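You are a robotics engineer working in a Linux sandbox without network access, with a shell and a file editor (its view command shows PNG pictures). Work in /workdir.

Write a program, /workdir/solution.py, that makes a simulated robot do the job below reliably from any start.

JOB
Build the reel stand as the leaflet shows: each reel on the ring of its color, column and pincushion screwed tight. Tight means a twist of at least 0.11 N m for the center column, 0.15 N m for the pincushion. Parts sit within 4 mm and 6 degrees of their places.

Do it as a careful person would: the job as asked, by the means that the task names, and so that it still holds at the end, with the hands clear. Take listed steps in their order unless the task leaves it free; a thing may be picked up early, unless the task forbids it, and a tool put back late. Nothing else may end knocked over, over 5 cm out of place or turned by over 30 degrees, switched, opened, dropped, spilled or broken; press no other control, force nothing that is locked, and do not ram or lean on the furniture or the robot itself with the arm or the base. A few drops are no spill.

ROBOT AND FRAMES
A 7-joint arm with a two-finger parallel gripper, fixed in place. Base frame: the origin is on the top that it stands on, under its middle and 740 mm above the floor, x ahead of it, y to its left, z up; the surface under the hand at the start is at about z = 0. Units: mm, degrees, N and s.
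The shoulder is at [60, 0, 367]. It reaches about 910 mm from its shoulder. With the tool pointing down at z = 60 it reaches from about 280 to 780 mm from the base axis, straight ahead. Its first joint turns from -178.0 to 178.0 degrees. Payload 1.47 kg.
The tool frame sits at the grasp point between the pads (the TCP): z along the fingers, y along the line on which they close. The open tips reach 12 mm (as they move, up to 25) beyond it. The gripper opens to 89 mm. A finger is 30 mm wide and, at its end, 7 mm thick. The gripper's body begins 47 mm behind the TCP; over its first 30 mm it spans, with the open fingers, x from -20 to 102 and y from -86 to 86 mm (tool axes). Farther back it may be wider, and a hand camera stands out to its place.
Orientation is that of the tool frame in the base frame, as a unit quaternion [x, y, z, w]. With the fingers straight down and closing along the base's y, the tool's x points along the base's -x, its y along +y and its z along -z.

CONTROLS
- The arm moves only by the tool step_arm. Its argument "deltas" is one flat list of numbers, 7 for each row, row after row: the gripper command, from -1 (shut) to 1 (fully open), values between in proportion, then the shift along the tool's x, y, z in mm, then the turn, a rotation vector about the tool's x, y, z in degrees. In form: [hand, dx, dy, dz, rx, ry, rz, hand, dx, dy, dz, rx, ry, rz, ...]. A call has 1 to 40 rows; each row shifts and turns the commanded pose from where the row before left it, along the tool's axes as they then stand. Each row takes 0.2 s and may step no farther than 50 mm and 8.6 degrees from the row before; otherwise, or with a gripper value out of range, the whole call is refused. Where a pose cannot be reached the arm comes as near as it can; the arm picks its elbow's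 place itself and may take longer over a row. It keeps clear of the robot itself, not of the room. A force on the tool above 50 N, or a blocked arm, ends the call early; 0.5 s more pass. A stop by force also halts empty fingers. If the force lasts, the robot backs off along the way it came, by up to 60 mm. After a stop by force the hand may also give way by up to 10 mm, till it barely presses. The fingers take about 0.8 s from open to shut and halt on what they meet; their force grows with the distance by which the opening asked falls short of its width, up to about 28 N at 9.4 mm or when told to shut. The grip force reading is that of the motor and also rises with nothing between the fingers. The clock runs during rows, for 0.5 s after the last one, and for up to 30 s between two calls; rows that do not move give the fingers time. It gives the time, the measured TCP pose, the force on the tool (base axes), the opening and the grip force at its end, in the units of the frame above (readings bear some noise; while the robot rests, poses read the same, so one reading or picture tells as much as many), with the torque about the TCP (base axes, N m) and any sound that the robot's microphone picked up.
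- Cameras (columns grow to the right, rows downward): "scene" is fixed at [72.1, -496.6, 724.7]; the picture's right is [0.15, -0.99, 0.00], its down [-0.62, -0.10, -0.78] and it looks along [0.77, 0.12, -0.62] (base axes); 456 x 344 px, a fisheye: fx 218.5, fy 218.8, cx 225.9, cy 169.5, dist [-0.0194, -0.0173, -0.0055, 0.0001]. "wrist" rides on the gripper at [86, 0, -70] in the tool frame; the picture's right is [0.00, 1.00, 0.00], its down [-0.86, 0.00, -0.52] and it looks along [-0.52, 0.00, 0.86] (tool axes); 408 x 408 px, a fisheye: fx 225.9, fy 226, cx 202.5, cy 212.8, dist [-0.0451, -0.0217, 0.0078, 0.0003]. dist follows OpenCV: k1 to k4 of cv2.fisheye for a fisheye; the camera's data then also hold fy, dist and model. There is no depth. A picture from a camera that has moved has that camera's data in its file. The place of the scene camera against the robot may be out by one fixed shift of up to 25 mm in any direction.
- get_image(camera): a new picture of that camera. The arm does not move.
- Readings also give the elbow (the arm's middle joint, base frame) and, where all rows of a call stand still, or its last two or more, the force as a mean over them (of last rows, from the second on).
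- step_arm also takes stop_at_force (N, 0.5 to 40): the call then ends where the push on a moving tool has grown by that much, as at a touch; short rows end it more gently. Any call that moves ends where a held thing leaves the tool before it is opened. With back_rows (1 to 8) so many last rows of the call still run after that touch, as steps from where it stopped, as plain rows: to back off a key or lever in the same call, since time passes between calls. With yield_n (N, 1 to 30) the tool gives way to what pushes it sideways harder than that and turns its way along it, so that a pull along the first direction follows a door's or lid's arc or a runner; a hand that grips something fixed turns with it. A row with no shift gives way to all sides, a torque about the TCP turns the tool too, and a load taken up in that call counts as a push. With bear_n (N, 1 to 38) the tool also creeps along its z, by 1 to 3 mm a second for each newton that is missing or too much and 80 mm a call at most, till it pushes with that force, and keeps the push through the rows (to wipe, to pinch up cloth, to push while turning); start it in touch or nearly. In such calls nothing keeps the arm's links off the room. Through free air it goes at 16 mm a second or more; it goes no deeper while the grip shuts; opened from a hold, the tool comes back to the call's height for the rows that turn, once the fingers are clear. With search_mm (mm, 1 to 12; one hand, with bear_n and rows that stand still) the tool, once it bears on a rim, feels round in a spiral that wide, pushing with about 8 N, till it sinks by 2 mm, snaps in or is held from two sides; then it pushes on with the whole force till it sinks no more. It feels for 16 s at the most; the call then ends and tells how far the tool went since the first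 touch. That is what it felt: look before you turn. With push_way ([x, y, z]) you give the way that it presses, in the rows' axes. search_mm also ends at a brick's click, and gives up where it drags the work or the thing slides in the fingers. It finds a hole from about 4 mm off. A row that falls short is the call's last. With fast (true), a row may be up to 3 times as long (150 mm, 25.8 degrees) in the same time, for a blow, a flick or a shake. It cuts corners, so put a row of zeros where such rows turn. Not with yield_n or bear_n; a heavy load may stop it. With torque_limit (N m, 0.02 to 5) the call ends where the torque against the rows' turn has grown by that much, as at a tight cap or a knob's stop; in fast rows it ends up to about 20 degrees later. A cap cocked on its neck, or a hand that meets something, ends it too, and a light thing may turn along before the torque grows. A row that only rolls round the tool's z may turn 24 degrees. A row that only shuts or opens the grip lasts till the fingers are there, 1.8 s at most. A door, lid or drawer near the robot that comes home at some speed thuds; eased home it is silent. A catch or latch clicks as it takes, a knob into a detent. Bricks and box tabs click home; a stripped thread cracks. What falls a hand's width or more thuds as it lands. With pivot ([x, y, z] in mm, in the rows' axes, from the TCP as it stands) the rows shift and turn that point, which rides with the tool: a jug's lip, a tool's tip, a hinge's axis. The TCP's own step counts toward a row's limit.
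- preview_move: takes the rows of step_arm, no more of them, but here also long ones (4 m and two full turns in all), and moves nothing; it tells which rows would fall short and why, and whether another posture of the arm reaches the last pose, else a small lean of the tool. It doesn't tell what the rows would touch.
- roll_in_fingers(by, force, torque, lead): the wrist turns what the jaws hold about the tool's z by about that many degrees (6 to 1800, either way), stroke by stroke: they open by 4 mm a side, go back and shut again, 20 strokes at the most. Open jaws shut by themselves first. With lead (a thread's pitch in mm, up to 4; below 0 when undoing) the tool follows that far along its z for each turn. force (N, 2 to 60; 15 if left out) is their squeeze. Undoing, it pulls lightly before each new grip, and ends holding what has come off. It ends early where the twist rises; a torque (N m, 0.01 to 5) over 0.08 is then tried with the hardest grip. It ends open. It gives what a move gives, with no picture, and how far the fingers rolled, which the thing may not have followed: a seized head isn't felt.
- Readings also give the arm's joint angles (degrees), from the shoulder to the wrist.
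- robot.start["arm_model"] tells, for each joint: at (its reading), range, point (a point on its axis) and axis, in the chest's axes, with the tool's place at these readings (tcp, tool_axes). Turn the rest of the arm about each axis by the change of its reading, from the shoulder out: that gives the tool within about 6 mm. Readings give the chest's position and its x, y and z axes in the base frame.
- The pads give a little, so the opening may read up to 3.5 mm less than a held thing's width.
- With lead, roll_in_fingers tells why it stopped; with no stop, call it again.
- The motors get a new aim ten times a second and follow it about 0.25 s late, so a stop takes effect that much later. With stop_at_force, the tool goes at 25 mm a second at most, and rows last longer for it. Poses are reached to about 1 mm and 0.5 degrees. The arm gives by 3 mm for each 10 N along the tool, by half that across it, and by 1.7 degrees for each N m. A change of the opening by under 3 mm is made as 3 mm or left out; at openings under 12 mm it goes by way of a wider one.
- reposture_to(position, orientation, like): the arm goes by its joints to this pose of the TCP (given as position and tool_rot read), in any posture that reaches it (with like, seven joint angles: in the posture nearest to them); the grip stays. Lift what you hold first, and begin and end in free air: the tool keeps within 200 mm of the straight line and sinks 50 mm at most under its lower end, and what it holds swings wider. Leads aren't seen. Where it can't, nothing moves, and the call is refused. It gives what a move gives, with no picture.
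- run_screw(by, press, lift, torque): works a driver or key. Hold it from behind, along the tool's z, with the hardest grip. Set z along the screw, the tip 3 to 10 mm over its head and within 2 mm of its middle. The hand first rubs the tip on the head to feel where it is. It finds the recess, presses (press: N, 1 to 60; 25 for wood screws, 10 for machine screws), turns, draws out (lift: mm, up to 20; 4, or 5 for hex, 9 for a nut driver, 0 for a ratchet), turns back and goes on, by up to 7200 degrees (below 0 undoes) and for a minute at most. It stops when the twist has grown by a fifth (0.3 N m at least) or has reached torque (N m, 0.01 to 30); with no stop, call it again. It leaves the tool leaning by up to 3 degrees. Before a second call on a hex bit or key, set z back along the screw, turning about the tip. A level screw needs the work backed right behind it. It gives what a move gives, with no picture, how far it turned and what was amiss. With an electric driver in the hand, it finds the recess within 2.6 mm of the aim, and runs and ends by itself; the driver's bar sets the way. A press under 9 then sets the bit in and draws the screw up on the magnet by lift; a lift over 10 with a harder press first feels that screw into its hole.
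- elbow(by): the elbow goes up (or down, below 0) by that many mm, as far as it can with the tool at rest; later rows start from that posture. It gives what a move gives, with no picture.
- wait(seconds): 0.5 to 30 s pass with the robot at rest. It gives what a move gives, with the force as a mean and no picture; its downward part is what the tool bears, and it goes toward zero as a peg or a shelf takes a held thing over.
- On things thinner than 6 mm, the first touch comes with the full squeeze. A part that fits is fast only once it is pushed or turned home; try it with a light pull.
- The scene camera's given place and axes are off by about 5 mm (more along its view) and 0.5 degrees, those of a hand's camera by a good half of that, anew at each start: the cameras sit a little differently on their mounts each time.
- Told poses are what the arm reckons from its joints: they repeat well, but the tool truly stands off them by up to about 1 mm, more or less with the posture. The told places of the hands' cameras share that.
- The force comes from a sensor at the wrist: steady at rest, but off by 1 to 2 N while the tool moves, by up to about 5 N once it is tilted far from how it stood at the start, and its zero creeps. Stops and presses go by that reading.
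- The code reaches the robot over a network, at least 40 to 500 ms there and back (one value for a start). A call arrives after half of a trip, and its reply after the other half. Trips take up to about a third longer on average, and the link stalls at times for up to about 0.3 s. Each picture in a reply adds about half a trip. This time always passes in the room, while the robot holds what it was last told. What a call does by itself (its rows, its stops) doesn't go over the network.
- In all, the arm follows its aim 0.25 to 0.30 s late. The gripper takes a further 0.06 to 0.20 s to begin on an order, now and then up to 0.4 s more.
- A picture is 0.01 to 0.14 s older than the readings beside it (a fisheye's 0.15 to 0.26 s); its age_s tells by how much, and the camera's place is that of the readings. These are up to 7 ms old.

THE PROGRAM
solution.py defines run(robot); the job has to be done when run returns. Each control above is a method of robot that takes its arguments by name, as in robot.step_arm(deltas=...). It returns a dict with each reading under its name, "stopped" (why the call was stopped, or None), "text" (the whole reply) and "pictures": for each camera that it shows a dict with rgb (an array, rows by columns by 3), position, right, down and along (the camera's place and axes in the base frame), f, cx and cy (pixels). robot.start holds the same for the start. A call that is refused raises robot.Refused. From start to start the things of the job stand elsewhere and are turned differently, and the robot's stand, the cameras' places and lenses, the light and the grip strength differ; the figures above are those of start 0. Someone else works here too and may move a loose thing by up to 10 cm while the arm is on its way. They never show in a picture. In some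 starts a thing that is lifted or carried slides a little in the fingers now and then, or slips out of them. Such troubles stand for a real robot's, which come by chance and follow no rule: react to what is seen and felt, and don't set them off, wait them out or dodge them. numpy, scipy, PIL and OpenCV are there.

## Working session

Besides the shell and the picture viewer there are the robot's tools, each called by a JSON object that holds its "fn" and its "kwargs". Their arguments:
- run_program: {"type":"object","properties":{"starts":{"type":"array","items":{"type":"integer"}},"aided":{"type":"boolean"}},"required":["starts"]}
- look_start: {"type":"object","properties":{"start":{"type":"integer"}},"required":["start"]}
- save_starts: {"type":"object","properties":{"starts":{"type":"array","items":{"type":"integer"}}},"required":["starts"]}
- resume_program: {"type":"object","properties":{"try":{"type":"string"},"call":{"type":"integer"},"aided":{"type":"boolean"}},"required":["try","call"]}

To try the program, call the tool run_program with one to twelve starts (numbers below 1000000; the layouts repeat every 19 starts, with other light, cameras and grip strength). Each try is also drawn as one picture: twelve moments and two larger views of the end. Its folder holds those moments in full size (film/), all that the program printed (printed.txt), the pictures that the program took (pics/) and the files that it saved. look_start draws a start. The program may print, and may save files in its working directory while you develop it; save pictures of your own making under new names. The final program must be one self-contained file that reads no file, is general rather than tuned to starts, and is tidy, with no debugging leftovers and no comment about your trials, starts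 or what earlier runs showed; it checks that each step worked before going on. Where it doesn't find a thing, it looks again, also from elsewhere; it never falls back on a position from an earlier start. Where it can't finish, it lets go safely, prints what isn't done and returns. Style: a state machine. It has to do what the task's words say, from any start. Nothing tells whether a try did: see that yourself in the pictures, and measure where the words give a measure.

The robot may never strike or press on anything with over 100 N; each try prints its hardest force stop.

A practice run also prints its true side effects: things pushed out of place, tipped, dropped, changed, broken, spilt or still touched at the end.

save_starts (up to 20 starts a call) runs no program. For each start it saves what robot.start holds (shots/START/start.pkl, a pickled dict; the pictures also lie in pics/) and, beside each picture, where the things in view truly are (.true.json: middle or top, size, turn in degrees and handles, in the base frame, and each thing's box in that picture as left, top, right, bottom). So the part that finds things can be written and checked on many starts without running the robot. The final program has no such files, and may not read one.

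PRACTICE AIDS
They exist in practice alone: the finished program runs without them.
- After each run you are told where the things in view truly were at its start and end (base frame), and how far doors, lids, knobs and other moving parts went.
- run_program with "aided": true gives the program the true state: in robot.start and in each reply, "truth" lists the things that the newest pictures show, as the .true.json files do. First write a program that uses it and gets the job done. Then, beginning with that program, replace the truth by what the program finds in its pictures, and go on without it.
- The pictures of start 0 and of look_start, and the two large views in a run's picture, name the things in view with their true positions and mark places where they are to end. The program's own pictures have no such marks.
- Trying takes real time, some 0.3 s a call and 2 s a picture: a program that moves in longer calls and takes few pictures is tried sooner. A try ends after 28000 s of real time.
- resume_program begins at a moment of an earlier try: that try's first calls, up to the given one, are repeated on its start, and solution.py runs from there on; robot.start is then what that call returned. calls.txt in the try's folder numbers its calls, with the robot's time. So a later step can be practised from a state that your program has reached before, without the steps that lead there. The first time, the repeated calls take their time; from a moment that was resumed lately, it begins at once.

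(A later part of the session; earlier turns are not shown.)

```bash
cd /workdir; cat src/a_head.py src/b_arm.py src/c_view.py
```

```text
"""Builds the reel stand with a 7-joint arm and its wrist camera.

The program is a state machine (class Job). Each round it looks at the stand, takes the first
step of the leaflet that is not done, finds and fetches that part, fits it, and checks the result.
Parts are found by fitting their outlines to pictures from several sides.
Units are mm, degrees, N and N m; the table top is z = 0.
"""
import cv2
import numpy as np
from scipy.optimize import least_squares
from scipy.spatial.transform import Rotation

UP = np.array([0.0, 0.0, 1.0])
CAMERA = np.array([86.0, 0.0, -70.0])       # wrist camera in the tool frame
CAMERA_FRAME = np.array([[0, 1, 0], [-0.857, 0, -0.515], [-0.515, 0, 0.857]]).T
SIGHT = np.array([-0.47, 0.0, 0.883])       # its clearest line of sight, tool frame
SHOULDER = np.array([60.0, 0.0, 367.0])
FOLDED = 176.0                              # the elbow is not bent further than this
OPEN = 88.8                                 # widest opening of the fingers
CRUISE = 105.0                              # hand and load travel above this height
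HIGH = 285.0                                # above all that stands on the table


class Trouble(Exception):
    """A step did not work out and may be tried again."""


# ---------------------------------------------------------------- geometry

def length(v):
    return np.linalg.norm(v, axis=-1)


def unit(v):
    v = np.asarray(v, float)
    return v / (length(v)[..., None] + 1e-12)


def heading(degrees):
    a = np.radians(degrees)
    return np.stack([np.cos(a), np.sin(a), 0 * a], -1)


def bearing(v):
    return np.degrees(np.arctan2(v[..., 1], v[..., 0]))


def angle(a, b):
    return np.degrees(np.arccos(np.clip((unit(a) * unit(b)).sum(-1), -1, 1)))


def turn(vector):
    """Rotation matrix of a rotation vector in degrees."""
    return Rotation.from_rotvec(vector, degrees=True).as_matrix()


def turn_between(a, b):
    """Rotation vector, in the axes of a, that takes frame a to frame b."""
    return Rotation.from_matrix(np.swapaxes(a, -1, -2) @ b).as_rotvec(degrees=True)


def tipped(axis):
    """The least rotation that takes the vertical to this axis."""
    return turn(unit(np.cross(UP, axis) + [1e-9, 0, 0]) * angle(UP, axis)[..., None])


def tool_frame(yaw, lean):
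    """Fingers down with the camera toward yaw, then leaned so that the camera rises."""
    return turn(np.multiply.outer(yaw, UP)) @ np.diag([1.0, -1, -1]) @ turn(np.multiply.outer(lean, [0, 1.0, 0]))


def combos(*axes):
    """All combinations of the given values, one per row."""
    return np.stack(np.meshgrid(*axes, indexing="ij"), -1).reshape(-1, len(axes)).astype(float)


def tip_reach(opening):
    """How far the finger tips reach beyond the TCP."""
    return np.sqrt(55.0 ** 2 - (35.5 - (OPEN - opening) / 2) ** 2) - 30.0


def hand_blocks(opening):
    """The hand as boxes in the tool frame: low and high corner of each, the fingers first."""
    half, tip = opening / 2, tip_reach(opening)
    blocks = []
    for side in (-1, 1):
        for x, inner, outer, back, front in ((15, half, half + 7, tip - 14, tip),
                                             (15, half, half + 12, tip - 39, tip - 14),
                                             (14, half + 1, half + 27, tip - 60, tip - 39),
                                             (19, 20, max(half + 42, 62), -90, tip - 60)):
            blocks.append(((-x, min(side * inner, side * outer), back), (x, max(side * inner, side * outer), front)))
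    return np.array(blocks + [((-20, -50, -77), (20, 50, -47)), ((-38, -54, -190), (38, 54, -72)),
                              ((66, -20, -100), (104, 20, -58)), ((38, -9, -180), (96, 9, -100)),
                              ((-76, -24, -140), (-38, 24, -85))], float)


def block_points(block, spacing):
    """Points on the faces of a box."""
    points = combos(*(np.linspace(a, b, int((b - a) / spacing) + 2) for a, b in block.T))
    return points[((points == block[0]) | (points == block[1])).any(1)]


# ---------------------------------------------------------------- the arm

class Chain:
    """Kinematics of the arm, for many poses at once."""

    def __init__(self, model):
        points = np.array([*model["point"], model["tcp"]], float)
        axes, tool = unit(model["axis"]), np.array(model["tool_axes"], float).T
        for j, reading in enumerate(model["at"]):
            back = turn(-reading * axes[j])
            points[j + 1:] = (points[j + 1:] - points[j]) @ back.T + points[j]
            axes[j + 1:], tool = axes[j + 1:] @ back.T, back @ tool
        self.points, self.axes = points + SHOULDER * UP, axes
        self.tool = Rotation.from_matrix(tool).as_matrix()
        self.low, self.high = np.array(model["range"], float).T + np.outer([1, -1], [8, 8, 8, 0, 8, 8, 8])

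    def forward(self, joints):
        """Joint points (the TCP last), joint axes and tool frame."""
        frame, points, axes = np.eye(3)[None], [np.tile(self.points[0], (len(joints), 1))], []
        for j, axis in enumerate(self.axes):
            frame = frame @ turn(joints[:, j, None] * axis)
            axes.append(frame @ axis)
            points.append(points[-1] + frame @ (self.points[j + 1] - self.points[j]))
        return np.stack(points, 1), np.stack(axes, 1), frame @ self.tool

    def step_toward(self, joints, places, frames, weights, free, drift=0.0):
        """One step of the free joints toward the poses. Weights tell how much a miss counts: along x, y and z,
        about them, and in the fold of the elbow. Returns the new joint angles and the misses."""
        points, axes, reached = self.forward(joints)
        fold = np.minimum(FOLDED - joints[:, 3:4], 0)
        spin = turn_between(np.eye(3), frames @ reached.swapaxes(1, 2))
        miss = np.hstack([places - points[:, 7], spin, fold]) * weights
        slope = np.concatenate([np.radians(np.cross(axes, points[:, 7:] - points[:, :7])), axes,
                                (fold[..., None] < 0) * np.eye(7)[:, 3:4]], 2) * np.outer(free, weights)
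        drift = (2 - joints) * drift
        rest = miss - (drift[:, None] @ slope)[:, 0]
        damped = slope.swapaxes(1, 2) @ slope + 1e-3 * np.eye(7)
        step = drift + (slope @ np.linalg.solve(damped, rest[..., None]))[..., 0]
        return np.clip(joints + step / np.maximum(1, abs(step).max(1, keepdims=True) / 20), self.low, self.high), miss

    def inverse(self, places, frames, joints=None):
        """Joint angles near the given ones, or else with the elbow up, and whether they reach the poses.
        Where the elbow would fold too far, it swings out to the side."""
        fresh = joints is None
        if fresh:
            joints = np.tile([0.0, 15, 0, 125, 0, 40, 0], (len(places), 1))
            joints[:, 0] = bearing(places - 250 * frames[:, :, 2] - SHOULDER)
            joints[:, 6] = (joints[:, 0] - bearing(frames[:, :, 1]) + 90) % 360 - 180
        for remaining in range(28 if fresh else 14, 0, -1):
            drift = np.array([0, 0, 0.3, 0, 0.1, 0, 0]) * (fresh and remaining > 6)
            joints, miss = self.step_toward(joints, places, frames, [0.2, 0.2, 0.2, 1, 1, 1, 0.5], np.ones(7), drift)
        return joints, (length(miss[:, :6]) < 0.3) & (joints[:, 3] < FOLDED + 3.5)

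    def raised(self, joints, height):
        """These postures with the tool lifted to a height. It may tilt for that, but the wrist never flips over."""
        points, _, frames = self.forward(joints)
        places = np.maximum(points[:, 7], [-np.inf, -np.inf, height])
        for _ in range(8):
            joints = self.step_toward(joints, places, frames, [0.6, 0.6, 2, 1, 1, 1, 6], [1, 1, 0, 1, 0, 1, 0])[0]
        return joints


class Arm:
    """Moves the tool, and keeps track of the commanded pose that the rows build on."""

    def __init__(self, robot):
        self.robot, self.chain, self.hand = robot, Chain(robot.start["arm_model"]), 1.0
        self.read(robot.start)

    def read(self, reply, aim=None):
        """Takes over the readings of a reply. The aim is kept if the tool has come close to it."""
        self.place, self.frame = np.array(reply["position"], float), Rotation.from_quat(reply["tool_rot"]).as_matrix()
        self.joints, self.width = np.array(reply["joint angles"], float), reply["width"]
        self.force, self.twist = np.array(reply["contact_force"], float), self.frame[:, 2] @ reply["wrist_torque"]
        self.stopped, self.aim = reply["stopped"], (self.place, self.frame)
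        if aim is not None and not self.stopped and self.near(*aim):
            self.aim = (aim[0] + 0.3 * (self.place - aim[0]), aim[1] @ turn(0.3 * turn_between(aim[1], self.frame)))

    def near(self, place, frame):
        return length(place - self.place) < 2.5 and length(turn_between(frame, self.frame)) < 1.5

    def follow(self, poses, step=35.0, swing=8.0, **options):
        """Runs straight from pose to pose; true if nothing stopped the tool."""
        rows, (place, frame) = [], self.aim
        for goal, goal_frame in poses:
            spin = turn_between(frame, goal_frame)
            count = int(max(length(goal - place) / step, length(spin) / swing)) + 1
            shift = (goal - place) / count
            for _ in range(count):
                row = [self.hand, *(shift @ frame), *(spin / count)]
                place, frame = place + shift, frame @ turn(spin / count)
                rows.append((row, (place, frame)))
        for first in range(0, len(rows), 40):
            batch = rows[first:first + 40]
            self.read(self.robot.step_arm(deltas=[float(x) for row, _ in batch for x in row], **options), batch[-1][1])
            if self.stopped or length(self.place - batch[-1][1][0]) > 25:
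                return False
        return True

    def move(self, place, frame=None, step=35.0):
        """A straight move through free air."""
        frame = self.aim[1] if frame is None else frame
        for _ in range(3):
            self.follow([(place, frame)], step)
            if self.stopped:
                raise Trouble(f"the arm was stopped ({self.stopped})")
            if self.near(place, frame):
                return
        raise Trouble("the arm does not reach its goal")

    def rise(self, height, step=35.0):
        """Goes straight up to a height, or as near to it as the joints allow."""
        if height > self.place[2] + 2:
            self.follow([(self.aim[0] + (height - self.place[2]) * UP, self.aim[1])], step)
            if self.stopped:
                raise Trouble(f"the arm was stopped ({self.stopped})")

    def feel(self, place, force=3.0, step=2.0, frame=None):
        """A slow straight move that ends at a touch; true if it touched."""
        return not self.follow([(place, self.aim[1] if frame is None else frame)], step, stop_at_force=force)

    def swing(self, postures):
        """Goes from posture to posture with all joints turning evenly. After a stop it goes back one leg."""
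        for posture in postures:
            before = self.joints
            self.take(posture)
            if reason := self.stopped:
                self.take(before)
                raise Trouble(f"the arm was stopped ({reason})")

    def take(self, posture):
        """Goes to a posture by the joints or, where that is refused, along a straight line."""
        points, _, frames = self.chain.forward(posture[None])
        place, frame = points[0, 7], frames[0]
        orientation = Rotation.from_matrix(frame).as_quat().tolist()
        try:
            reply = self.robot.reposture_to(position=place.tolist(), orientation=orientation, like=posture.tolist())
            self.read(reply, (place, frame))
        except self.robot.Refused:
            start = self.aim
            self.follow([(place, frame)])
            if self.stopped or abs(self.joints - posture)[:4].max() > 20:
                self.follow([start])
                raise Trouble("the arm finds no way there")

    def rest(self, rows=1):
        """Stands still for some rows."""
        self.read(self.robot.step_arm(deltas=[self.hand, 0, 0, 0, 0, 0, 0] * rows), self.aim)

    def grip(self, opening):
        self.hand = float(np.clip(2 * opening / OPEN - 1, -1, 1))
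        self.rest(1)
        self.rest(2)


# ---------------------------------------------------------------- pictures

RED, GREEN, BLUE, BRASS, BROWN, PALE, DARK, WHITE, TABLE, PAPER = range(1, 11)


def sample(image, pixels):
    """Values of an image at pixel positions of any array shape; zero outside it."""
    flat = pixels.reshape(-1, 2)
    padded = np.zeros((len(flat) // 1024 + 1, 1024, 2), np.float32)
    padded.reshape(-1, 2)[:len(flat)] = flat
    values = cv2.remap(image, padded, None, cv2.INTER_LINEAR)
    return values.reshape(-1, *image.shape[2:])[:len(flat)].reshape(pixels.shape[:-1] + image.shape[2:])


def blur(image, sigma):
    return cv2.GaussianBlur(image, (0, 0), sigma)


def ramp(value, zero, one):
    return np.clip((value - zero) / (one - zero), 0, 1)


def hues(rgb):
    """Red and blue against green, as logarithms."""
    logs = np.log(rgb + 4)
    return logs[..., ::2] - logs[..., 1:2]


def table_hue(images):
    """The hue that the table top has in this light: the commonest yellowish one among the bright pixels."""
    pixels = np.vstack([blur(image[:len(image) * 2 // 3].astype(np.float32), 1.5).reshape(-1, 3) for image in images])
    bright = pixels[(pixels.sum(1) > np.median(pixels.sum(1))) & (pixels.max(1) < 250)]
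    counts, reds, blues = np.histogram2d(*hues(bright).T, 40, [(-0.2, 0.6), (-0.7, 0.1)])
    i, j = np.unravel_index((blur(counts, 1.5) * np.exp(-7 * blues[1:])).argmax(), counts.shape)
    return np.array([reds[i:i + 2].mean(), blues[j:j + 2].mean()])


class View:
    """One picture of the wrist camera: its geometry, its colour tones and its edges."""

    def __init__(self, picture, opening, mount, hue):
        self.told = np.array(picture["position"], float)
        self.told_frame = Rotation.from_matrix(np.array([picture[k] for k in ("right", "down", "along")]).T).as_matrix()
        self.focal, self.middle = np.array([picture["f"], picture["fy"]]), np.array([picture["cx"], picture["cy"]])
        self.bend = [*picture["dist"][::-1], 1.0]
        self.rgb = picture["rgb"].astype(np.float32)
        self.remount(mount)
        self.usable = self.unblocked(opening, mount)
        smooth = blur(self.rgb, 0.8)
        grey = smooth.mean(2, keepdims=True)
        smooth, level = grey + 2 * (smooth - grey), blur(grey, 3)[..., None] + 12
        self.slope_x, self.slope_y = (np.gradient(smooth, axis=k) / level for k in (1, 0))
        xx, yy, xy = (p.mean(2) for p in (self.slope_x ** 2, self.slope_y ** 2, self.slope_x * self.slope_y))
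        self.grain = np.dstack([xx - yy, 2 * xy]) * (self.usable / (xx + yy + 0.035 ** 2))[..., None]
        self.soft_grain, self.tones = blur(self.grain, 1.0), self.find_tones(hue)

    def find_tones(self, hue):
        """How well each pixel matches each tone, with the table top, of about this hue, as the white balance."""
        rgb = blur(self.rgb, 0.6)
        (u, v), grey = np.moveaxis(hues(rgb) - hue, 2, 0).astype(np.float32), np.cbrt((rgb + 4).prod(2))
        table, blue = (np.hypot(u, v) < 0.1) & (self.usable > 0), np.log((rgb[..., 2] + 4) / 130)
        if table.sum() > 3000:
            u, v, blue = (layer - np.median(layer[table]) for layer in (u, v, blue))
        red, brass = ramp(u + v / 2, 0.26, 0.42), ramp(-u - v, 0.05, 0.25) * ramp(u, -0.1, 0)
        glare = ramp(self.rgb[..., 0], 238, 250) * ramp(v, 0.19, 0.15)
        off_white = np.hypot(u + 0.1, v - 0.2)
        paper = np.maximum(ramp(off_white, 0.15, 0.1), ramp(self.rgb[..., 2], 220, 235)) * ramp(blue, -0.12, 0)
        tones = {RED: red, BRASS: brass, PAPER: paper,
                 GREEN: ramp(u, -0.1, -0.28) * ramp(v, 0.12, 0) * (1 - glare),
                 BLUE: ramp(v - u / 2, 0.34, 0.46),
                 BROWN: ramp(u, 0.01, 0.08) * (1 - red) * (1 - brass),
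                 DARK: ramp(grey / blur(grey, 4), 0.8, 0.5),
                 PALE: np.maximum(ramp(np.hypot(u - 0.07, (v + 0.1) / 1.6), 0.17, 0.09), glare),
                 TABLE: np.maximum(ramp(np.hypot(u, v / 1.4), 0.12, 0.08), glare),
                 WHITE: ramp(off_white, 0.15, 0.08) * ramp(grey, 50, 85) * (1 - glare)}
        return {tone: (match * self.usable).astype(np.float32) for tone, match in tones.items()}

    def remount(self, mount):
        """Corrects the told pose by the camera's shift and turn on its mount."""
        self.eye, self.frame = self.told + self.told_frame @ mount[:3], self.told_frame @ turn(mount[3:])

    def offsets(self):
        """For each pixel, its offset from the middle of the picture in focal lengths."""
        return (np.dstack(np.indices(self.rgb.shape[:2])[::-1]) - self.middle) / self.focal

    def unblocked(self, opening, mount):
        """Where the picture shows neither the hand nor the rim of the lens."""
        mask = (length(self.offsets()) < 1.02).astype(np.float32)
        for block in hand_blocks(opening)[:10]:
            rays = ((block_points(block, 10) - CAMERA) @ CAMERA_FRAME - mount[:3]) @ turn(mount[3:])
            cv2.fillConvexPoly(mask, cv2.convexHull(self.lens(rays).round().astype(np.int32)), 0.0)
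        return cv2.erode(mask, np.ones((5, 5)), borderValue=0)

    def cut_out(self, screens):
        """Makes the view blind where it shows one of these boxes."""
        offsets, thetas = self.offsets(), np.linspace(0, 1.4, 50)
        theta = np.interp(length(offsets), thetas * np.polyval(self.bend, thetas ** 2), thetas)[..., None]
        far = self.eye + 1500 * np.dstack([unit(offsets) * np.sin(theta), np.cos(theta)]) @ self.frame.T
        hidden = np.any([screen.hides(far, self.eye) for screen in screens], 0)
        hidden = cv2.dilate(hidden.astype(np.uint8), np.ones((3, 3)))
        for layer in (self.usable, self.grain, self.soft_grain, *self.tones.values()):
            layer[hidden > 0] = 0
        return self

    def pixels(self, points):
        return self.lens((points - self.eye) @ self.frame)

    def lens(self, rays):
        """The pixels of rays that are given in the camera's axes."""
        off = np.hypot(rays[..., 0], rays[..., 1]) + 1e-9
        theta = np.minimum(np.arctan2(off, rays[..., 2]), 1.4)
        return rays[..., :2] * (theta * np.polyval(self.bend, theta ** 2) / off)[..., None] * self.focal + self.middle

    def shows(self, points):
        return sample(self.usable, self.pixels(points)) > 0.9

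    def trace(self, points, tangents):
        """Pixels of points on a curve, and the curve's normals in the picture."""
        pixels = self.pixels(points)
        return pixels, unit(self.pixels(points + 0.1 * tangents) - pixels)[..., ::-1] * [1, -1]

    def pixel_rates(self, points):
        """How the pixels of these points move for a step along x, y and z."""
        return self.pixels(points[..., None, :] + 0.5 * np.eye(3)) - self.pixels(points[..., None, :] - 0.5 * np.eye(3))

    def nearest_edges(self, pixels, normals, reach):
        """Offsets along the normals to the edges near these pixels, and a weight for each."""
        steps = np.arange(-reach - 2, reach + 2.1, 0.5)
        spots = pixels[:, None] + steps[:, None] * normals[:, None]
        sx, sy, nx, ny = sample(self.slope_x, spots), sample(self.slope_y, spots), *normals.T[:, :, None, None]
        across, along = length(sx * nx + sy * ny), length(sx * ny - sy * nx)
        strength = np.maximum(across - 0.7 * along, 0) * sample(self.usable, spots)
        crest = (across >= np.roll(across, 1, 1)) & (across >= np.roll(across, -1, 1)) & (abs(steps) <= reach)
        best = (crest * np.sqrt(strength) * np.exp(-(steps / reach) ** 2)).argmax(1)[:, None]
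        peak = np.take_along_axis(strength * crest, best, 1)
        hump = np.maximum(strength - 0.6 * peak, 0) * (abs(steps - steps[best]) < 1.6) + 1e-9
        return (hump * steps).sum(1) / hump.sum(1), peak[:, 0] ** 2 / (peak[:, 0] ** 2 + 0.07 ** 2)
```

```bash
cd /workdir; cat src/h_job.py | sed -n 1,330p
```

```text
# ---------------------------------------------------------------- the job

NUDGES = [(0, 0), (0, 0), (1, 0), (-1, 0), (0, 1), (0, -1), (2, 0), (-2, 0),       # where a hole is felt for
          (1.2, 1.2), (-1.2, -1.2), (1.2, -1.2), (-1.2, 1.2)]
AROUND = [(0, -230), (0, 230), (0, 0), (-200, -300), (-200, 300),                  # where a part is looked for,
          (0, 480), (0, -480), (220, 200), (-250, 0)]                              # in the foot's frame
LONG = 50                                   # a part that goes on farther than this runs down a rod
STRAIGHT = 13.5                             # a wrist that is bent less than this is nearly straight
PATIENCE = 10                               # failures in one step before the job is given up


class Job:
    """The state machine. Each state is a method that returns the next one."""

    def __init__(self, robot):
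        self.robot, self.arm = robot, Arm(robot)
        self.room, self.steps = Room(self.arm.chain, robot.start["pictures"]["scene"]["position"]), leaflet_steps()
        self.mount = np.zeros(6)            # the wrist camera's shift and turn on its mount
        self.hue = None                     # the hue of the table top in its pictures
        self.floor = HIGH                   # the height above which the hand travels
        self.views = []                     # the views that the next state builds on
        self.part = self.held = None        # the part in work: on the table, and in the tool frame
        self.sag = UP                       # which way was down, in the tool frame, when it was last seen there
        self.purpose, self.misses = FIT, 0  # what it is picked up for, and how often the fingers did not get it
        self.haunts, self.blanks = [], []   # where the part is still to be sought, and where it was not

    def run(self):
        state = self.find_foot
        while state:
            try:
                state = state()
            except Exception as trouble:    # a refused call or a fit that breaks down is a failure like any other
                state = None if state == self.park else self.note(trouble)
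        print(f"Not done: {', '.join(step.name for step in self.steps)}." if self.steps else "The reel stand is built.")

    @property
    def step(self):
        return self.steps[0]

    def note(self, trouble):
        """Counts a failure and picks the state that deals with it."""
        if not self.steps:
            print(f"The last look at the stand failed: {trouble}.")
            return self.park
        print(f"{self.step.name}: {trouble}")
        self.step.failures += 1
        if self.step.failures < PATIENCE:
            return self.recover
        return self.give_up if self.step.failures < PATIENCE + 4 else self.park

    # -- moving and looking

    def go(self, place, frame, like):
        """Rises, swings over and sinks to a pose, feeling for what may be in the way."""
        arm = self.arm
        self.room.failed.append((place, frame))
        hand, pads = hand_points(arm.width, self.held)
        above = np.clip(self.floor - (place + hand @ frame.T)[:, 2].min(), 0, 50) * UP
        joints = arm.chain.inverse((place + above)[None], frame[None], like[None])[0][0]
        arm.swing(self.room.route(arm.joints, joints, hand, pads, self.floor))
        if not arm.near(place, frame) and arm.feel(place, 7, 5, frame):
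            raise Trouble("something is in the hand's way")
        self.room.failed.pop()

    def snap(self):
        """A view from where the hand is, once it is at rest."""
        self.arm.rest()
        return View(self.robot.get_image(camera="wrist")["pictures"]["wrist"], self.arm.width, self.mount, self.hue)

    def inspect(self, target, count, distance=170, screened=True):
        """Views of a place from several sides."""
        arm, views = self.arm, []
        if not self.held and arm.hand < 1:
            arm.rise(CRUISE + 50)
            arm.grip(OPEN)
        for _ in range(count):
            earlier = [view.eye for view in views]
            self.go(*self.room.vantage(target, distance, self.floor, earlier, arm.joints, self.held, arm.width))
            views.append(self.snap().cut_out(self.room.screens) if screened else self.snap())
        return views

    def refit_stand(self, views, others=()):
        """Brings the stand's pose up to date; false if it is no longer there."""
        others, stand = [*others, *self.room.loose], self.room.stand
        stand = fit(stand, views, [2, 2, 0.01, 0.003, 0.003, 2], others, (4, 2, 2))
        if match(stand, views, others)[0] < 0.42:
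            return False
        self.room.stand = stand
        return True

    def leaning(self, rod, views, others):
        """A rod in its hole in the foot, leaning as the views show it."""
        foot = self.room.stand.foot
        holes = [foot.place + foot.frame @ at + 10 * UP for at in RINGS.values()]
        hole = min(holes, key=lambda hole: length(hole - rod.place))
        leans = [Body(ROD, hole, turn(lean)) for lean in combos(*[np.arange(-6, 7, 1.5)] * 2, [0]) if length(lean) < 7]
        rod = max(leans, key=lambda body: match(body, views, others)[0] - 0.01 * body.tilt)
        return fit(rod, views, [0.3, 0.3, 0.05, 0.5, 0.5, 0.01], others, (2, 2))

    def refit_rods(self, views):
        """Brings the lean of the rods in the foot up to date."""
        parts = self.room.stand.parts
        self.room.stand = Stand([self.leaning(part, views, [other for other in parts if other is not part])
                                 if part.shape is ROD else part for part in parts])

    def refind_stand(self):
        """Finds the stand again after it was moved."""
        stand = self.room.stand
        views = self.inspect(stand.middle, 3, 300)
        span = combos(np.arange(-12, 13, 3), np.arange(-12, 13, 3), [0])
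        tried = [stand] + [stand.moved(foot.middle - stand.middle, turn_between(stand.foot.frame, foot.frame))
                           for _, foot in find(FOOT, views, stand.middle, 200, wanted=2)]
        tried = [s.moved(span[match(s, views, (), span).argmax()]) for s in tried]
        self.room.stand = max((fit(s, views, SLIDING) for s in tried), key=lambda s: match(s, views)[0])
        if not self.refit_stand(views):
            raise Trouble("the stand is not to be seen")

    def look_around(self, body, views):
        """Notes a part as loose if the views show it near the place where it was missed."""
        for score, found in find(body.shape, views, body.middle, 130, self.room.bodies())[:1]:
            if score > 0.8 * body.shape.sure:
                self.room.loose.append(found)

    def refit_loose(self, views, centre):
        """Brings the poses of the loose parts near a centre up to date, and forgets those that are gone."""
        room = self.room
        for body in [b for b in room.loose if length(b.middle - centre) < 170 and shown_twice(views, b.middle)]:
            room.loose.remove(body)
            others, near = room.bodies(), best_views(views, body.middle, 3)
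            settled = settle(body, near, others)
            if match(settled, near, others)[0] > 0.65 * body.shape.sure:
                room.loose.append(settled)
            else:
                self.look_around(body, views)

    def in_hand(self):
        """The held part where it now is."""
        return self.held.carried(self.arm.place, self.arm.frame)

    def refit_held(self, view):
        """Finds how the part sits in the fingers, and returns it where it now is."""
        arm = self.arm
        if arm.width < self.step.width - 4:
            raise Trouble("it slipped out of the fingers")
        part = seat_in_fingers(self.in_hand(), view, arm.place, arm.frame, self.room.stand.parts, arm.frame @ self.sag)
        self.held, self.sag = part.within(arm.place, arm.frame), -UP @ arm.frame
        return part

    def hold_at(self, goal, shift=0):
        """The hand's pose that puts the held part at a goal."""
        frame = goal.frame @ self.held.frame.T
        return goal.place + shift - frame @ self.held.place, frame

    def let_go(self):
        """Opens the fingers and draws them back."""
        arm = self.arm
        self.held = None
        arm.grip(max(self.step.width + 9, arm.width))
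        arm.follow([(arm.place - 50 * arm.frame[:, 2], arm.aim[1])], 12)

    # -- states: getting to know the table

    def find_foot(self):
        """Looks down from a fan of high poses till the foot and the leaflet are found."""
        arm, room = self.arm, self.room
        around = bearing(arm.place - SHOULDER)
        yaws = [yaw for yaw in around % 30 + np.arange(-150, 121, 30) if abs(yaw) < 125]
        room.stand, room.leaflet, room.walls, self.floor = None, None, [], HIGH
        self.hue = table_hue([self.robot.start["pictures"]["wrist"]["rgb"], *(view.rgb for view in self.views)])
        arm.rise(HIGH - 40)
        self.views = [self.snap()]
        if abs(arm.joints[0] - around) > 20:
            arm.swing(arm.chain.raised(np.linspace(arm.joints, [around, -10, 0, 130, 0, 58, 0], 5)[1:], HIGH - 20))
        while yaws:
            yaw = min(yaws, key=lambda a: abs(a - around) + 0.2 * abs(a))
            yaws.remove(yaw)
            legs = int(abs(yaw - arm.joints[0]) / 32) + 1
            arm.swing([lookout(a) for a in np.linspace(arm.joints[0], yaw, legs + 1)[1:]])
            self.views.append(self.snap())
            if len(self.views) > 2 and not room.stand:
                for score, foot in find(FOOT, self.views, SHOULDER, 760)[:1]:
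                    if score > FOOT.sure and shown_twice(self.views, foot.top):
                        room.stand, around = Stand([foot]), bearing(foot.place + 170 * foot.frame[:, 0] - SHOULDER)
                        across = foot.frame[:, 1]
                        yaws = [a for a in yaws if abs((SHOULDER + 400 * heading(a) - foot.place) @ across) < 570]
            if len(self.views) > 3 and room.stand:
                leaflet = find_leaflet(self.views, room.stand.middle * [1, 1, 0])
                enough = 0.6 if any(abs(a - around) < 60 for a in yaws) else 0.4
                if edge_match(leaflet, self.views)[0] > enough and shown_twice(self.views, leaflet.front):
                    room.leaflet = leaflet
                    room.fence()
                    break
        if not room.leaflet:
            raise Trouble(f"the {'leaflet' if room.stand else 'foot'} is not to be seen")
        self.floor = CRUISE
        return self.measure_foot

    def measure_foot(self):
        """Close views of the foot give its pose, the camera's seat on its mount and the leaflet's edge."""
        room, foot = self.room, self.room.stand.foot
        near = self.inspect(foot.top, 4, screened=False)
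        if match(settle(foot, near), near)[0] < 0.6:
            raise Trouble("the foot is not where it was")
        foot = settle(foot, near)
        wide = [view for view in self.views if match(settle(foot, [view]), [view])[0] > 0.7]
        self.mount, foot, error = calibrate(foot, near + wide, self.mount)
        if error > 0.45:
            raise Trouble("the views of the foot do not agree")
        room.stand, self.views = Stand([foot]), near + self.views
        for view in self.views:
            view.remount(self.mount)
        self.views += self.inspect(room.leaflet.front, 1, 260, screened=False)
        room.leaflet = room.leaflet.fitted(self.views)
        room.fence()
        return self.survey

    def survey(self):
        """Finds the parts on both sides of the foot, and the bare places on the table."""
        room, foot = self.room, self.room.stand.foot
        views = [view.cut_out(room.screens) for view in self.views]
        for side in (-230, 230):
            views += self.inspect(foot.place + side * foot.frame[:, 1], 3, 300)
        room.loose = []
        for shape in (CUSHION, PLATE, *REELS.values(), ROD, COLUMN, THIMBLE):
            wanted = 3 if shape is ROD else 1
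            found = find(shape, views, foot.place, 500, room.bodies(), wanted)
            for k, (score, body) in enumerate(found):
                close_second = shape is THIMBLE and score > found[0][0] - 0.1
                if score > 0.65 * shape.sure and (k < wanted or close_second):
                    room.loose.append(body)
        rods = np.array([body.place for body in room.loose if body.shape is ROD and body.tilt < 10]).reshape(-1, 3)
        if len(rods) > 1:
            row = max((a - b for a in rods for b in rods), key=length)
            half = [min(length(row), 100) / 2 + 28, 14, 16]
            room.rack = Box(rods.mean(0) * [1, 1, 0] + 16 * UP, half, turn(bearing(row) * UP))
        room.ground = Ground(views, foot.place)
        return self.begin_step

    # -- states: fetching a part

    def begin_step(self):
        """Starts the search for the part of the next step afresh."""
        if not self.steps:
            return self.review
        foot = self.room.stand.foot
        self.haunts, self.blanks = [foot.place + foot.frame @ [x, y, 0] for x, y in AROUND], []
        return self.locate

    def locate(self):
        """Looks closely at the place where the part is thought to be."""
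        room, shape = self.room, self.step.shape
        guesses = [body for body in room.loose if body.shape is shape]
        if not guesses:
            return self.seek
        distances = [length(body.middle - room.stand.middle) for body in guesses]
        guess = guesses[np.argmin([far + 9 * body.tilt * (far > 100) for body, far in zip(guesses, distances)])]
        views = self.views = self.inspect(guess.middle, 3)
        room.loose.remove(guess)
        self.refit_loose(views, guess.middle)
        if length(guess.middle - room.stand.middle) < 190 and not self.refit_stand(views):
            self.refind_stand()
        for score, self.part in find(shape, views, guess.middle, 130, room.bodies())[:1]:
            moved = length(self.part.middle - guess.middle)
            if score > shape.sure * (0.9 - 0.03 * self.step.failures - 0.25 * ramp(moved, 8, 4)):
                room.loose.append(self.part)
                return self.pick if moved < 45 else self.locate
        self.blanks.append(guess.middle)
        if len(self.blanks) == 1:
            self.haunts.insert(0, guess.middle * [1, 1, 0])
        return self.locate

    def seek(self):
        """Searches the next piece of the table for the part."""
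        room, shape = self.room, self.step.shape
        if not self.haunts:
            raise Trouble("it is not to be seen")
        centre = self.haunts.pop(0)
        try:
            views = self.inspect(centre, 3, 260)
        except Trouble:
            return self.seek
        for score, body in find(shape, views, centre, 300, room.bodies(), 2):
            if score > 0.65 * shape.sure and all(length(body.middle - blank) > 20 for blank in self.blanks):
                room.loose.append(body)
                break
        return self.locate

    def pick(self):
        """Takes the part, after a last look that it is still there."""
        arm, room, step = self.arm, self.room, self.step
        plan = room.plan(self.part, step, self.views, arm.joints) if self.misses < 2 else None
        step.pickups += 1
        if step.pickups > PATIENCE:
            raise Trouble("it does not come to lie well")
        if not plan:
            return self.drag
        grasp, self.purpose, way_out = plan
        arm.grip(grasp.opening)
        ahead = grasp.frame[:, 2]
        self.go(grasp.place - 45 * ahead, grasp.frame, grasp.joints)
        view, others = self.snap(), room.bodies(self.part)
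        seen = fit(self.part, [view], [0.5, 0.5, 0.01, 0.003, 0.003, 0.3], others)
        place = grasp.place + seen.middle - self.part.middle
        enough = 0.5 * step.shape.sure / (1 + step.failures)
        if match(seen, [view], others)[0] < enough or length(place - grasp.place) > 3.5:
            raise Trouble("it has moved")
        room.failed.append((grasp.place, grasp.frame))
        self.misses += 1
        low = step.shape is ROD and self.part.tilt > 60     # so low that the tips have to go right down beside it
        if arm.feel(place - 2 * low * UP, 4, 4, grasp.frame):
            if length(arm.place - place) > 12:
                raise Trouble("the fingers met something above it")
            if not low:
                arm.move(arm.place - (1.5 + tip_reach(step.width) - tip_reach(grasp.opening)) * ahead)
        arm.grip(0)
        if abs(arm.width - step.width) > 3:
            arm.grip(grasp.opening)
            raise Trouble("the fingers missed it")
        self.held = between_pads(grasp.held.carried(place, grasp.frame).within(arm.place, arm.frame))
        self.sag, self.misses = -UP @ arm.frame, 0
        room.loose = [body for body in room.loose if body.shape is not step.shape or
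                      step.shape is ROD and body is not self.part]
        room.failed.pop()
        if way_out.any():
            arm.move(arm.place + way_out, step=6)
        arm.rise(arm.place[2] + 35, 10)
        return self.insert if self.purpose == FIT else self.set_down

    def drag(self):
        """Draws a part that the fingers cannot get round toward the open, with their shut tips on its top."""
```

```bash
cd /workdir; cat src/h_job.py | sed -n 331,640p
```

```text
        arm, self.misses = self.arm, 0
        if self.part.shape is ROD and self.part.tilt < 10:
            raise Trouble("the hand cannot get at it")
        place, frame, joints, shift = self.room.tug(self.part, arm.joints)
        arm.grip(0)
        self.go(place + 25 * UP, frame, joints)
        if arm.feel(place - 6 * UP, 2.5, 1.5) and arm.place[2] < place[2] + 6:
            arm.follow([(arm.place + shift, frame)], 2.0, bear_n=4, push_way=(-UP @ frame).tolist())
        arm.rise(arm.place[2] + 40, 10)
        return self.locate

    def set_down(self):
        """Puts the part on a free spot, from where it can be taken better."""
        arm, room, step = self.arm, self.room, self.step
        self.refit_held(self.snap())
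        for purpose, frame in ((self.purpose, arm.frame), (SHIFT, tool_frame(0, 0))):
            goals = room.goals(purpose, step, self.held, arm.place, frame)
            cost, goal, place, frame, joints = room.placings(self.held, step.width, goals, arm.joints)
            if cost < np.inf:
                break
        else:
            raise Trouble("there is no room to put it down")
        self.go(place + 35 * UP, frame, joints)
        self.refit_held(self.snap())
        place, frame = self.hold_at(goal)
        arm.move(place + 25 * UP, frame)
        if not arm.feel(place - 25 * UP, 2.5, 1.5) or arm.place[2] > place[2] + 12 + 3 * step.failures:
            room.ground.spots = room.ground.spots[length(room.ground.spots - goal.middle * [1, 1, 0]) > 70]
            raise Trouble("the spot is no bare table")
        part = self.in_hand()
        room.loose.append(part.moved(-part.lowest * UP))
        arm.move(arm.place + 0.5 * UP)
        self.let_go()
        return self.locate

    # -- states: putting a part on

    def gauge(self, goal):
        """A rod that has slid along its length looks much the same, so its end is felt for beside its hole."""
        arm = self.arm
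        place, _ = self.hold_at(goal, 10 * unit((goal.place - self.room.stand.foot.place) * [1, 1, 0]))
        arm.move(place + (arm.place[2] - place[2]) * UP)
        if arm.feel(place, 3, 2):
            rod = self.in_hand()
            self.held = rod.moved((DECK - rod.place[2]) * rod.axis).within(arm.place, arm.frame)
        arm.rise(arm.place[2] + 15)

    def line_up(self, seat, height, nudge):
        """Brings the held part over its seat (given on the foot) by sight. Returns the seat and the way from it
        to where the part enters."""
        arm, room = self.arm, self.room
        for _ in range(3):
            view = self.snap()
            part = self.refit_held(view)
            if not self.refit_stand([view], [part]):
                self.refind_stand()
                raise Trouble("the stand has moved")
            goal, mouth = seat.carried(room.stand.foot.place, room.stand.foot.frame), np.zeros(3)
            for rod in room.stand.parts:
                if rod.shape is ROD and seat.shape in REELS.values() and length((rod.place - goal.place)[:2]) < 10:
                    mouth = (rod.top - goal.place) * [1, 1, 0]
            place, frame = self.hold_at(goal, mouth + nudge + (height - goal.place[2]) * UP)
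            done = length((place - arm.place)[:2]) < 1.5 and abs(place[2] - arm.place[2]) < 3
            if arm.feel(place, 4, 4, frame):
                raise Trouble("it touched too early")
            if done:
                break
        return goal, mouth + nudge

    def lower(self, goal, mouth):
        """Lowers the held part from over its mouth toward its goal. Where it sticks halfway, it is shifted
        a little, or turned if it has more holes than one."""
        arm, step = self.arm, self.step
        depth, spins = step.entry - step.rest, (2.5, -2.5, 5, -5, 0, 0, 3.5, -3.5, 7, -7)
        legs = [mouth + (depth - 12) * UP, 0.7 * mouth + 20 * UP] if depth > LONG else []
        end, frame = self.hold_at(goal, (0 if legs else mouth) - 3 * UP)
        if not any(arm.feel(self.hold_at(goal, leg)[0], 3, 3) for leg in legs):
            arm.feel(end, 3, 2)
        for k, spin in enumerate(spins):
            above = self.in_hand().place[2] - step.rest
            if not 4 < above < depth - 14:
                break
            turned = goal.moved(0, spin * UP * bool(step.shape.fold))
            way = heading(137 * k)
            place, twisted = self.hold_at(turned, 2.5 * way if legs else mouth + 0.2 * min(k, 4) * way)
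            arm.move(arm.place + 2 * UP)
            arm.move(place + (above + 2) * UP, twisted)
            if not arm.feel(place + (above - 6) * UP, 3, 2):
                arm.feel(end, 3, 2, frame)

    def insert(self):
        """Lowers the part onto its seat; where it lands on a rim, tries again close by."""
        arm, room, step = self.arm, self.room, self.step
        depth, highest, taken = step.entry - step.rest, -np.inf, self.held.axis
        for attempt, nudge in enumerate(NUDGES):
            if attempt and depth > LONG:
                views = self.inspect(room.stand.foot.place + 85 * UP, 2)
                self.refit_stand(views)
                self.refit_rods(views)
            gauging = step.shape is ROD and (attempt + bool(step.failures)) % 2
            if not attempt or depth > LONG or gauging:
                cost, goal, place, frame, joints = room.placings(self.held, step.width, room.seats(step), arm.joints)
                if cost == np.inf:
                    raise Trouble("the hand has no room at the stand")
                seat = goal.within(room.stand.foot.place, room.stand.foot.frame)
                self.go(place + (depth + 40) * UP, frame, joints)
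                if gauging:
                    self.gauge(goal)
            across = unit(frame[:, 1] * [1, 1, 0])
            offset = step.play * (nudge[0] * np.cross(UP, across) + nudge[1] * across)
            goal, mouth = self.line_up(seat, step.entry + 12, offset)
            off_axis = angle(self.held.axis, -UP) > 4 or abs(self.held.place[0]) > 3
            if angle(self.held.axis, taken) > 15 or step.lead and off_axis:
                raise Trouble("it sits askew in the fingers")
            self.lower(goal, mouth)
            above = self.refit_held(self.snap()).place[2] - step.rest
            if above < min(4, depth / 2) or above < min(7, highest - 0.8 * depth):
                arm.move(arm.place + 0.5 * UP)
                if step.lead:
                    return self.screw
                self.let_go()
                return self.check
            highest = max(highest, above)
            arm.feel(arm.place + (depth + 12 - above) * UP, 8, 4)
        raise Trouble("it does not go on")

    def centre_on_screw(self, back=0, height=None):
        """Opens the fingers and sets the hand on the axis of the stand, rolled back by some degrees."""
        arm = self.arm
        height = height or arm.place[2]
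        arm.grip(self.step.width + 9)
        frame = tipped(-arm.frame[:, 2]).T @ arm.frame @ turn(-back * UP)
        arm.follow([(self.room.stand.foot.place + height * UP, frame)])

    def screw(self):
        """Runs the part down its thread, a few strokes at a time, till the twist rises."""
        arm, step = self.arm, self.step
        self.held, turns = None, (step.rest - step.home) / step.lead + 2
        if abs(arm.joints[5]) < STRAIGHT:
            return self.screw_by_strokes
        for by in [120] + [360] * int(turns + 0.5):
            arm.read(self.robot.roll_in_fingers(by=by, force=20, torque=0.13, lead=step.lead))
            if length((arm.place - self.room.stand.middle)[:2]) > 6:
                raise Trouble("the hand has drawn the stand aside")
            stopped = arm.stopped
            self.centre_on_screw()
            if stopped and by > 120:
                break
        return self.tighten

    def screw_by_strokes(self):
        """With the wrist nearly straight the hand does not keep its place while it rolls,
        so it is set on the axis anew for each quarter turn."""
        arm, step = self.arm, self.step
        height = arm.place[2]
        for stroke in range(int(4 * (step.rest - step.home) / step.lead) + 10):
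            self.centre_on_screw(90 * (arm.joints[6] > 0), height)
            arm.grip(step.width - 4)
            goal = self.room.stand.foot.place + (height - step.lead / 4) * UP
            if not arm.follow([(goal, arm.aim[1] @ turn(90 * UP))], torque_limit=0.13) and stroke:
                break
        return self.tighten

    def tighten(self):
        """Twists with the hardest grip till the part comes to a firm stop, and reads the twist at the wrist."""
        arm, step = self.arm, self.step
        for _ in range(3):
            self.centre_on_screw(back=70 * (arm.joints[6] > 100))
            slack, twists = arm.twist, []
            arm.grip(0)
            if abs(arm.width - step.width) > 4:
                raise Trouble("the fingers missed it")
            for _ in range(32):
                arm.follow([(arm.aim[0], arm.aim[1] @ turn(0.8 * UP))])
                twists.append(slack - arm.twist)
                if arm.stopped or twists[-1] > step.firm:
                    break
            step.twist = max(twists)
            if step.twist > min(step.firm, 2.4 * step.tight):
                break
        self.let_go()
        return self.check

    def seated(self, seat, views):
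        """The part of this step, fitted to the views near its seat."""
        step, others = self.step, self.room.stand.parts
        if step.shape is ROD:
            return self.leaning(seat, views, others)
        rises = np.outer(np.arange(0, step.rest - step.home + 1), UP)
        spin = max(range(-15, 16) if step.shape.fold else [0], key=lambda s: match(seat.moved(0, s * UP), views)[0])
        part = seat.moved(rises[match(seat, views, others, rises).argmax()], spin * UP)
        for _ in range(2):
            part = fit(part, views, [1, 1, 0.7, 0.5, 0.5, 0.1], others)
        return part

    def check(self):
        """Looks whether the part of this step sits at its place."""
        room, step = self.room, self.step
        views = self.inspect(room.home(step).middle, 2)
        if not self.refit_stand(views, [room.home(step)]):
            self.refind_stand()
            return self.check
        seat = room.home(step)
        part = self.seated(seat, views)
        off, spin = part.place - seat.place, turn_between(seat.frame, part.frame)[2] * bool(step.shape.fold)
        shows = match(part, views, room.stand.parts)[0] >= max(0.7 * step.shape.sure, 0.33)
        if not shows or length(off[:2]) > 3.8 or part.tilt > 8:
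            print(f"{step.name}: not at its place")
            self.look_around(seat, views)
            step.failures += 1
            return self.begin_step if step.failures < PATIENCE else self.give_up
        if abs(spin) > 2.5 + step.failures // 3 or step.lead and (off[2] > 3 or step.twist < 1.15 * step.tight):
            self.part = part
            return self.take_up
        print(f"{step.name}: in place, {length(off):.1f} mm and {part.tilt:.1f} degrees off"
              + f", tightened with {step.twist:.2f} N m" * bool(step.lead))
        room.stand = Stand(room.stand.parts + [part if step.shape is ROD else seat])
        if PLATE not in [body.shape for body in room.stand.parts]:
            self.refit_rods(views)
        room.loose = [body for body in room.loose if body.shape is not step.shape or step.shape is ROD]
        room.failed = []
        self.steps.pop(0)
        return self.begin_step

    def take_up(self):
        """Goes back to a part that is on the stand, but not yet tight or not square with the foot."""
        arm, room, step, part = self.arm, self.room, self.step, self.part
        step.failures += 1
        if step.failures >= PATIENCE:
            return self.give_up
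        held, seat = Body(step.shape, step.grips[0] * UP, turn([180, 0, 0])), room.home(step)
        seats = [seat.moved((part.place[2] - step.home) * UP, spin * UP) for spin in range(0, 360, 20)]
        cost, _, place, frame, joints = room.placings(held, step.width, seats, arm.joints)
        if cost == np.inf:
            raise Trouble("the hand has no room at the stand")
        arm.grip(step.width + 15)
        self.go(place + 70 * UP, frame, joints)
        if arm.feel(place, 4, 4):
            raise Trouble("the fingers met something above it")
        if step.lead:
            return self.screw
        arm.grip(0)
        arm.follow([(arm.aim[0], turn(turn_between(part.frame, seat.frame)[2] * UP) @ arm.aim[1])], swing=1.5)
        self.let_go()
        return self.check

    # -- states: trouble and the end

    def recover(self):
        """Gets clear after a failure and goes on from what is found."""
        arm, room, step = self.arm, self.room, self.step
        if not room.ground:
            return self.find_foot
        arm.rest(2)
        if self.held and arm.width > step.width - 4:
            arm.rise(min(arm.place[2] + 30, 200), 10)
            if self.purpose == FIT and (step.failures % 2 or step.shape is ROD):
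                return self.insert
            self.purpose = STAND_UP if step.failures % 4 < 3 else SHIFT
            return self.set_down
        self.begin_step()
        if self.held:
            self.haunts.insert(0, arm.place * [1, 1, 0])
            step.pickups = 0
        dropped, self.held = self.held, None
        if arm.place[2] < CRUISE + 60:
            self.let_go()
        if length((arm.place - room.stand.middle)[:2]) < 110 and (dropped or step.lead or step.shape is PLATE):
            step.failures -= 1
            return self.check
        return self.locate

    def review(self):
        """A last look at the whole stand."""
        stand = self.room.stand
        views = self.inspect(stand.middle + 50 * UP, 4, 200)
        self.refit_stand(views)
        for part in self.room.stand.parts[1:]:
            others = self.room.bodies(part)
            if part.shape not in (ROD, COLUMN) and match(part, views, others)[0] < 0.5 * part.shape.sure:
                print(f"The {part.shape.name} no longer shows at its place.")
        return self.park

    def give_up(self):
        """Puts down what is held: on a free spot or, failing that, on what lies below."""
        arm, step = self.arm, self.step
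        if self.held and arm.width > step.width - 4:
            self.purpose = SHIFT if step.failures % 2 else STAND_UP
            if step.failures < PATIENCE + 3:
                self.set_down()
            elif arm.feel(arm.place * [1, 1, 0], 3, 4):
                self.let_go()
        return self.park

    def park(self):
        """Takes the hand up and clear of the things."""
        self.arm.rise(HIGH - 40)
        return None


def run(robot):
    Job(robot).run()
```

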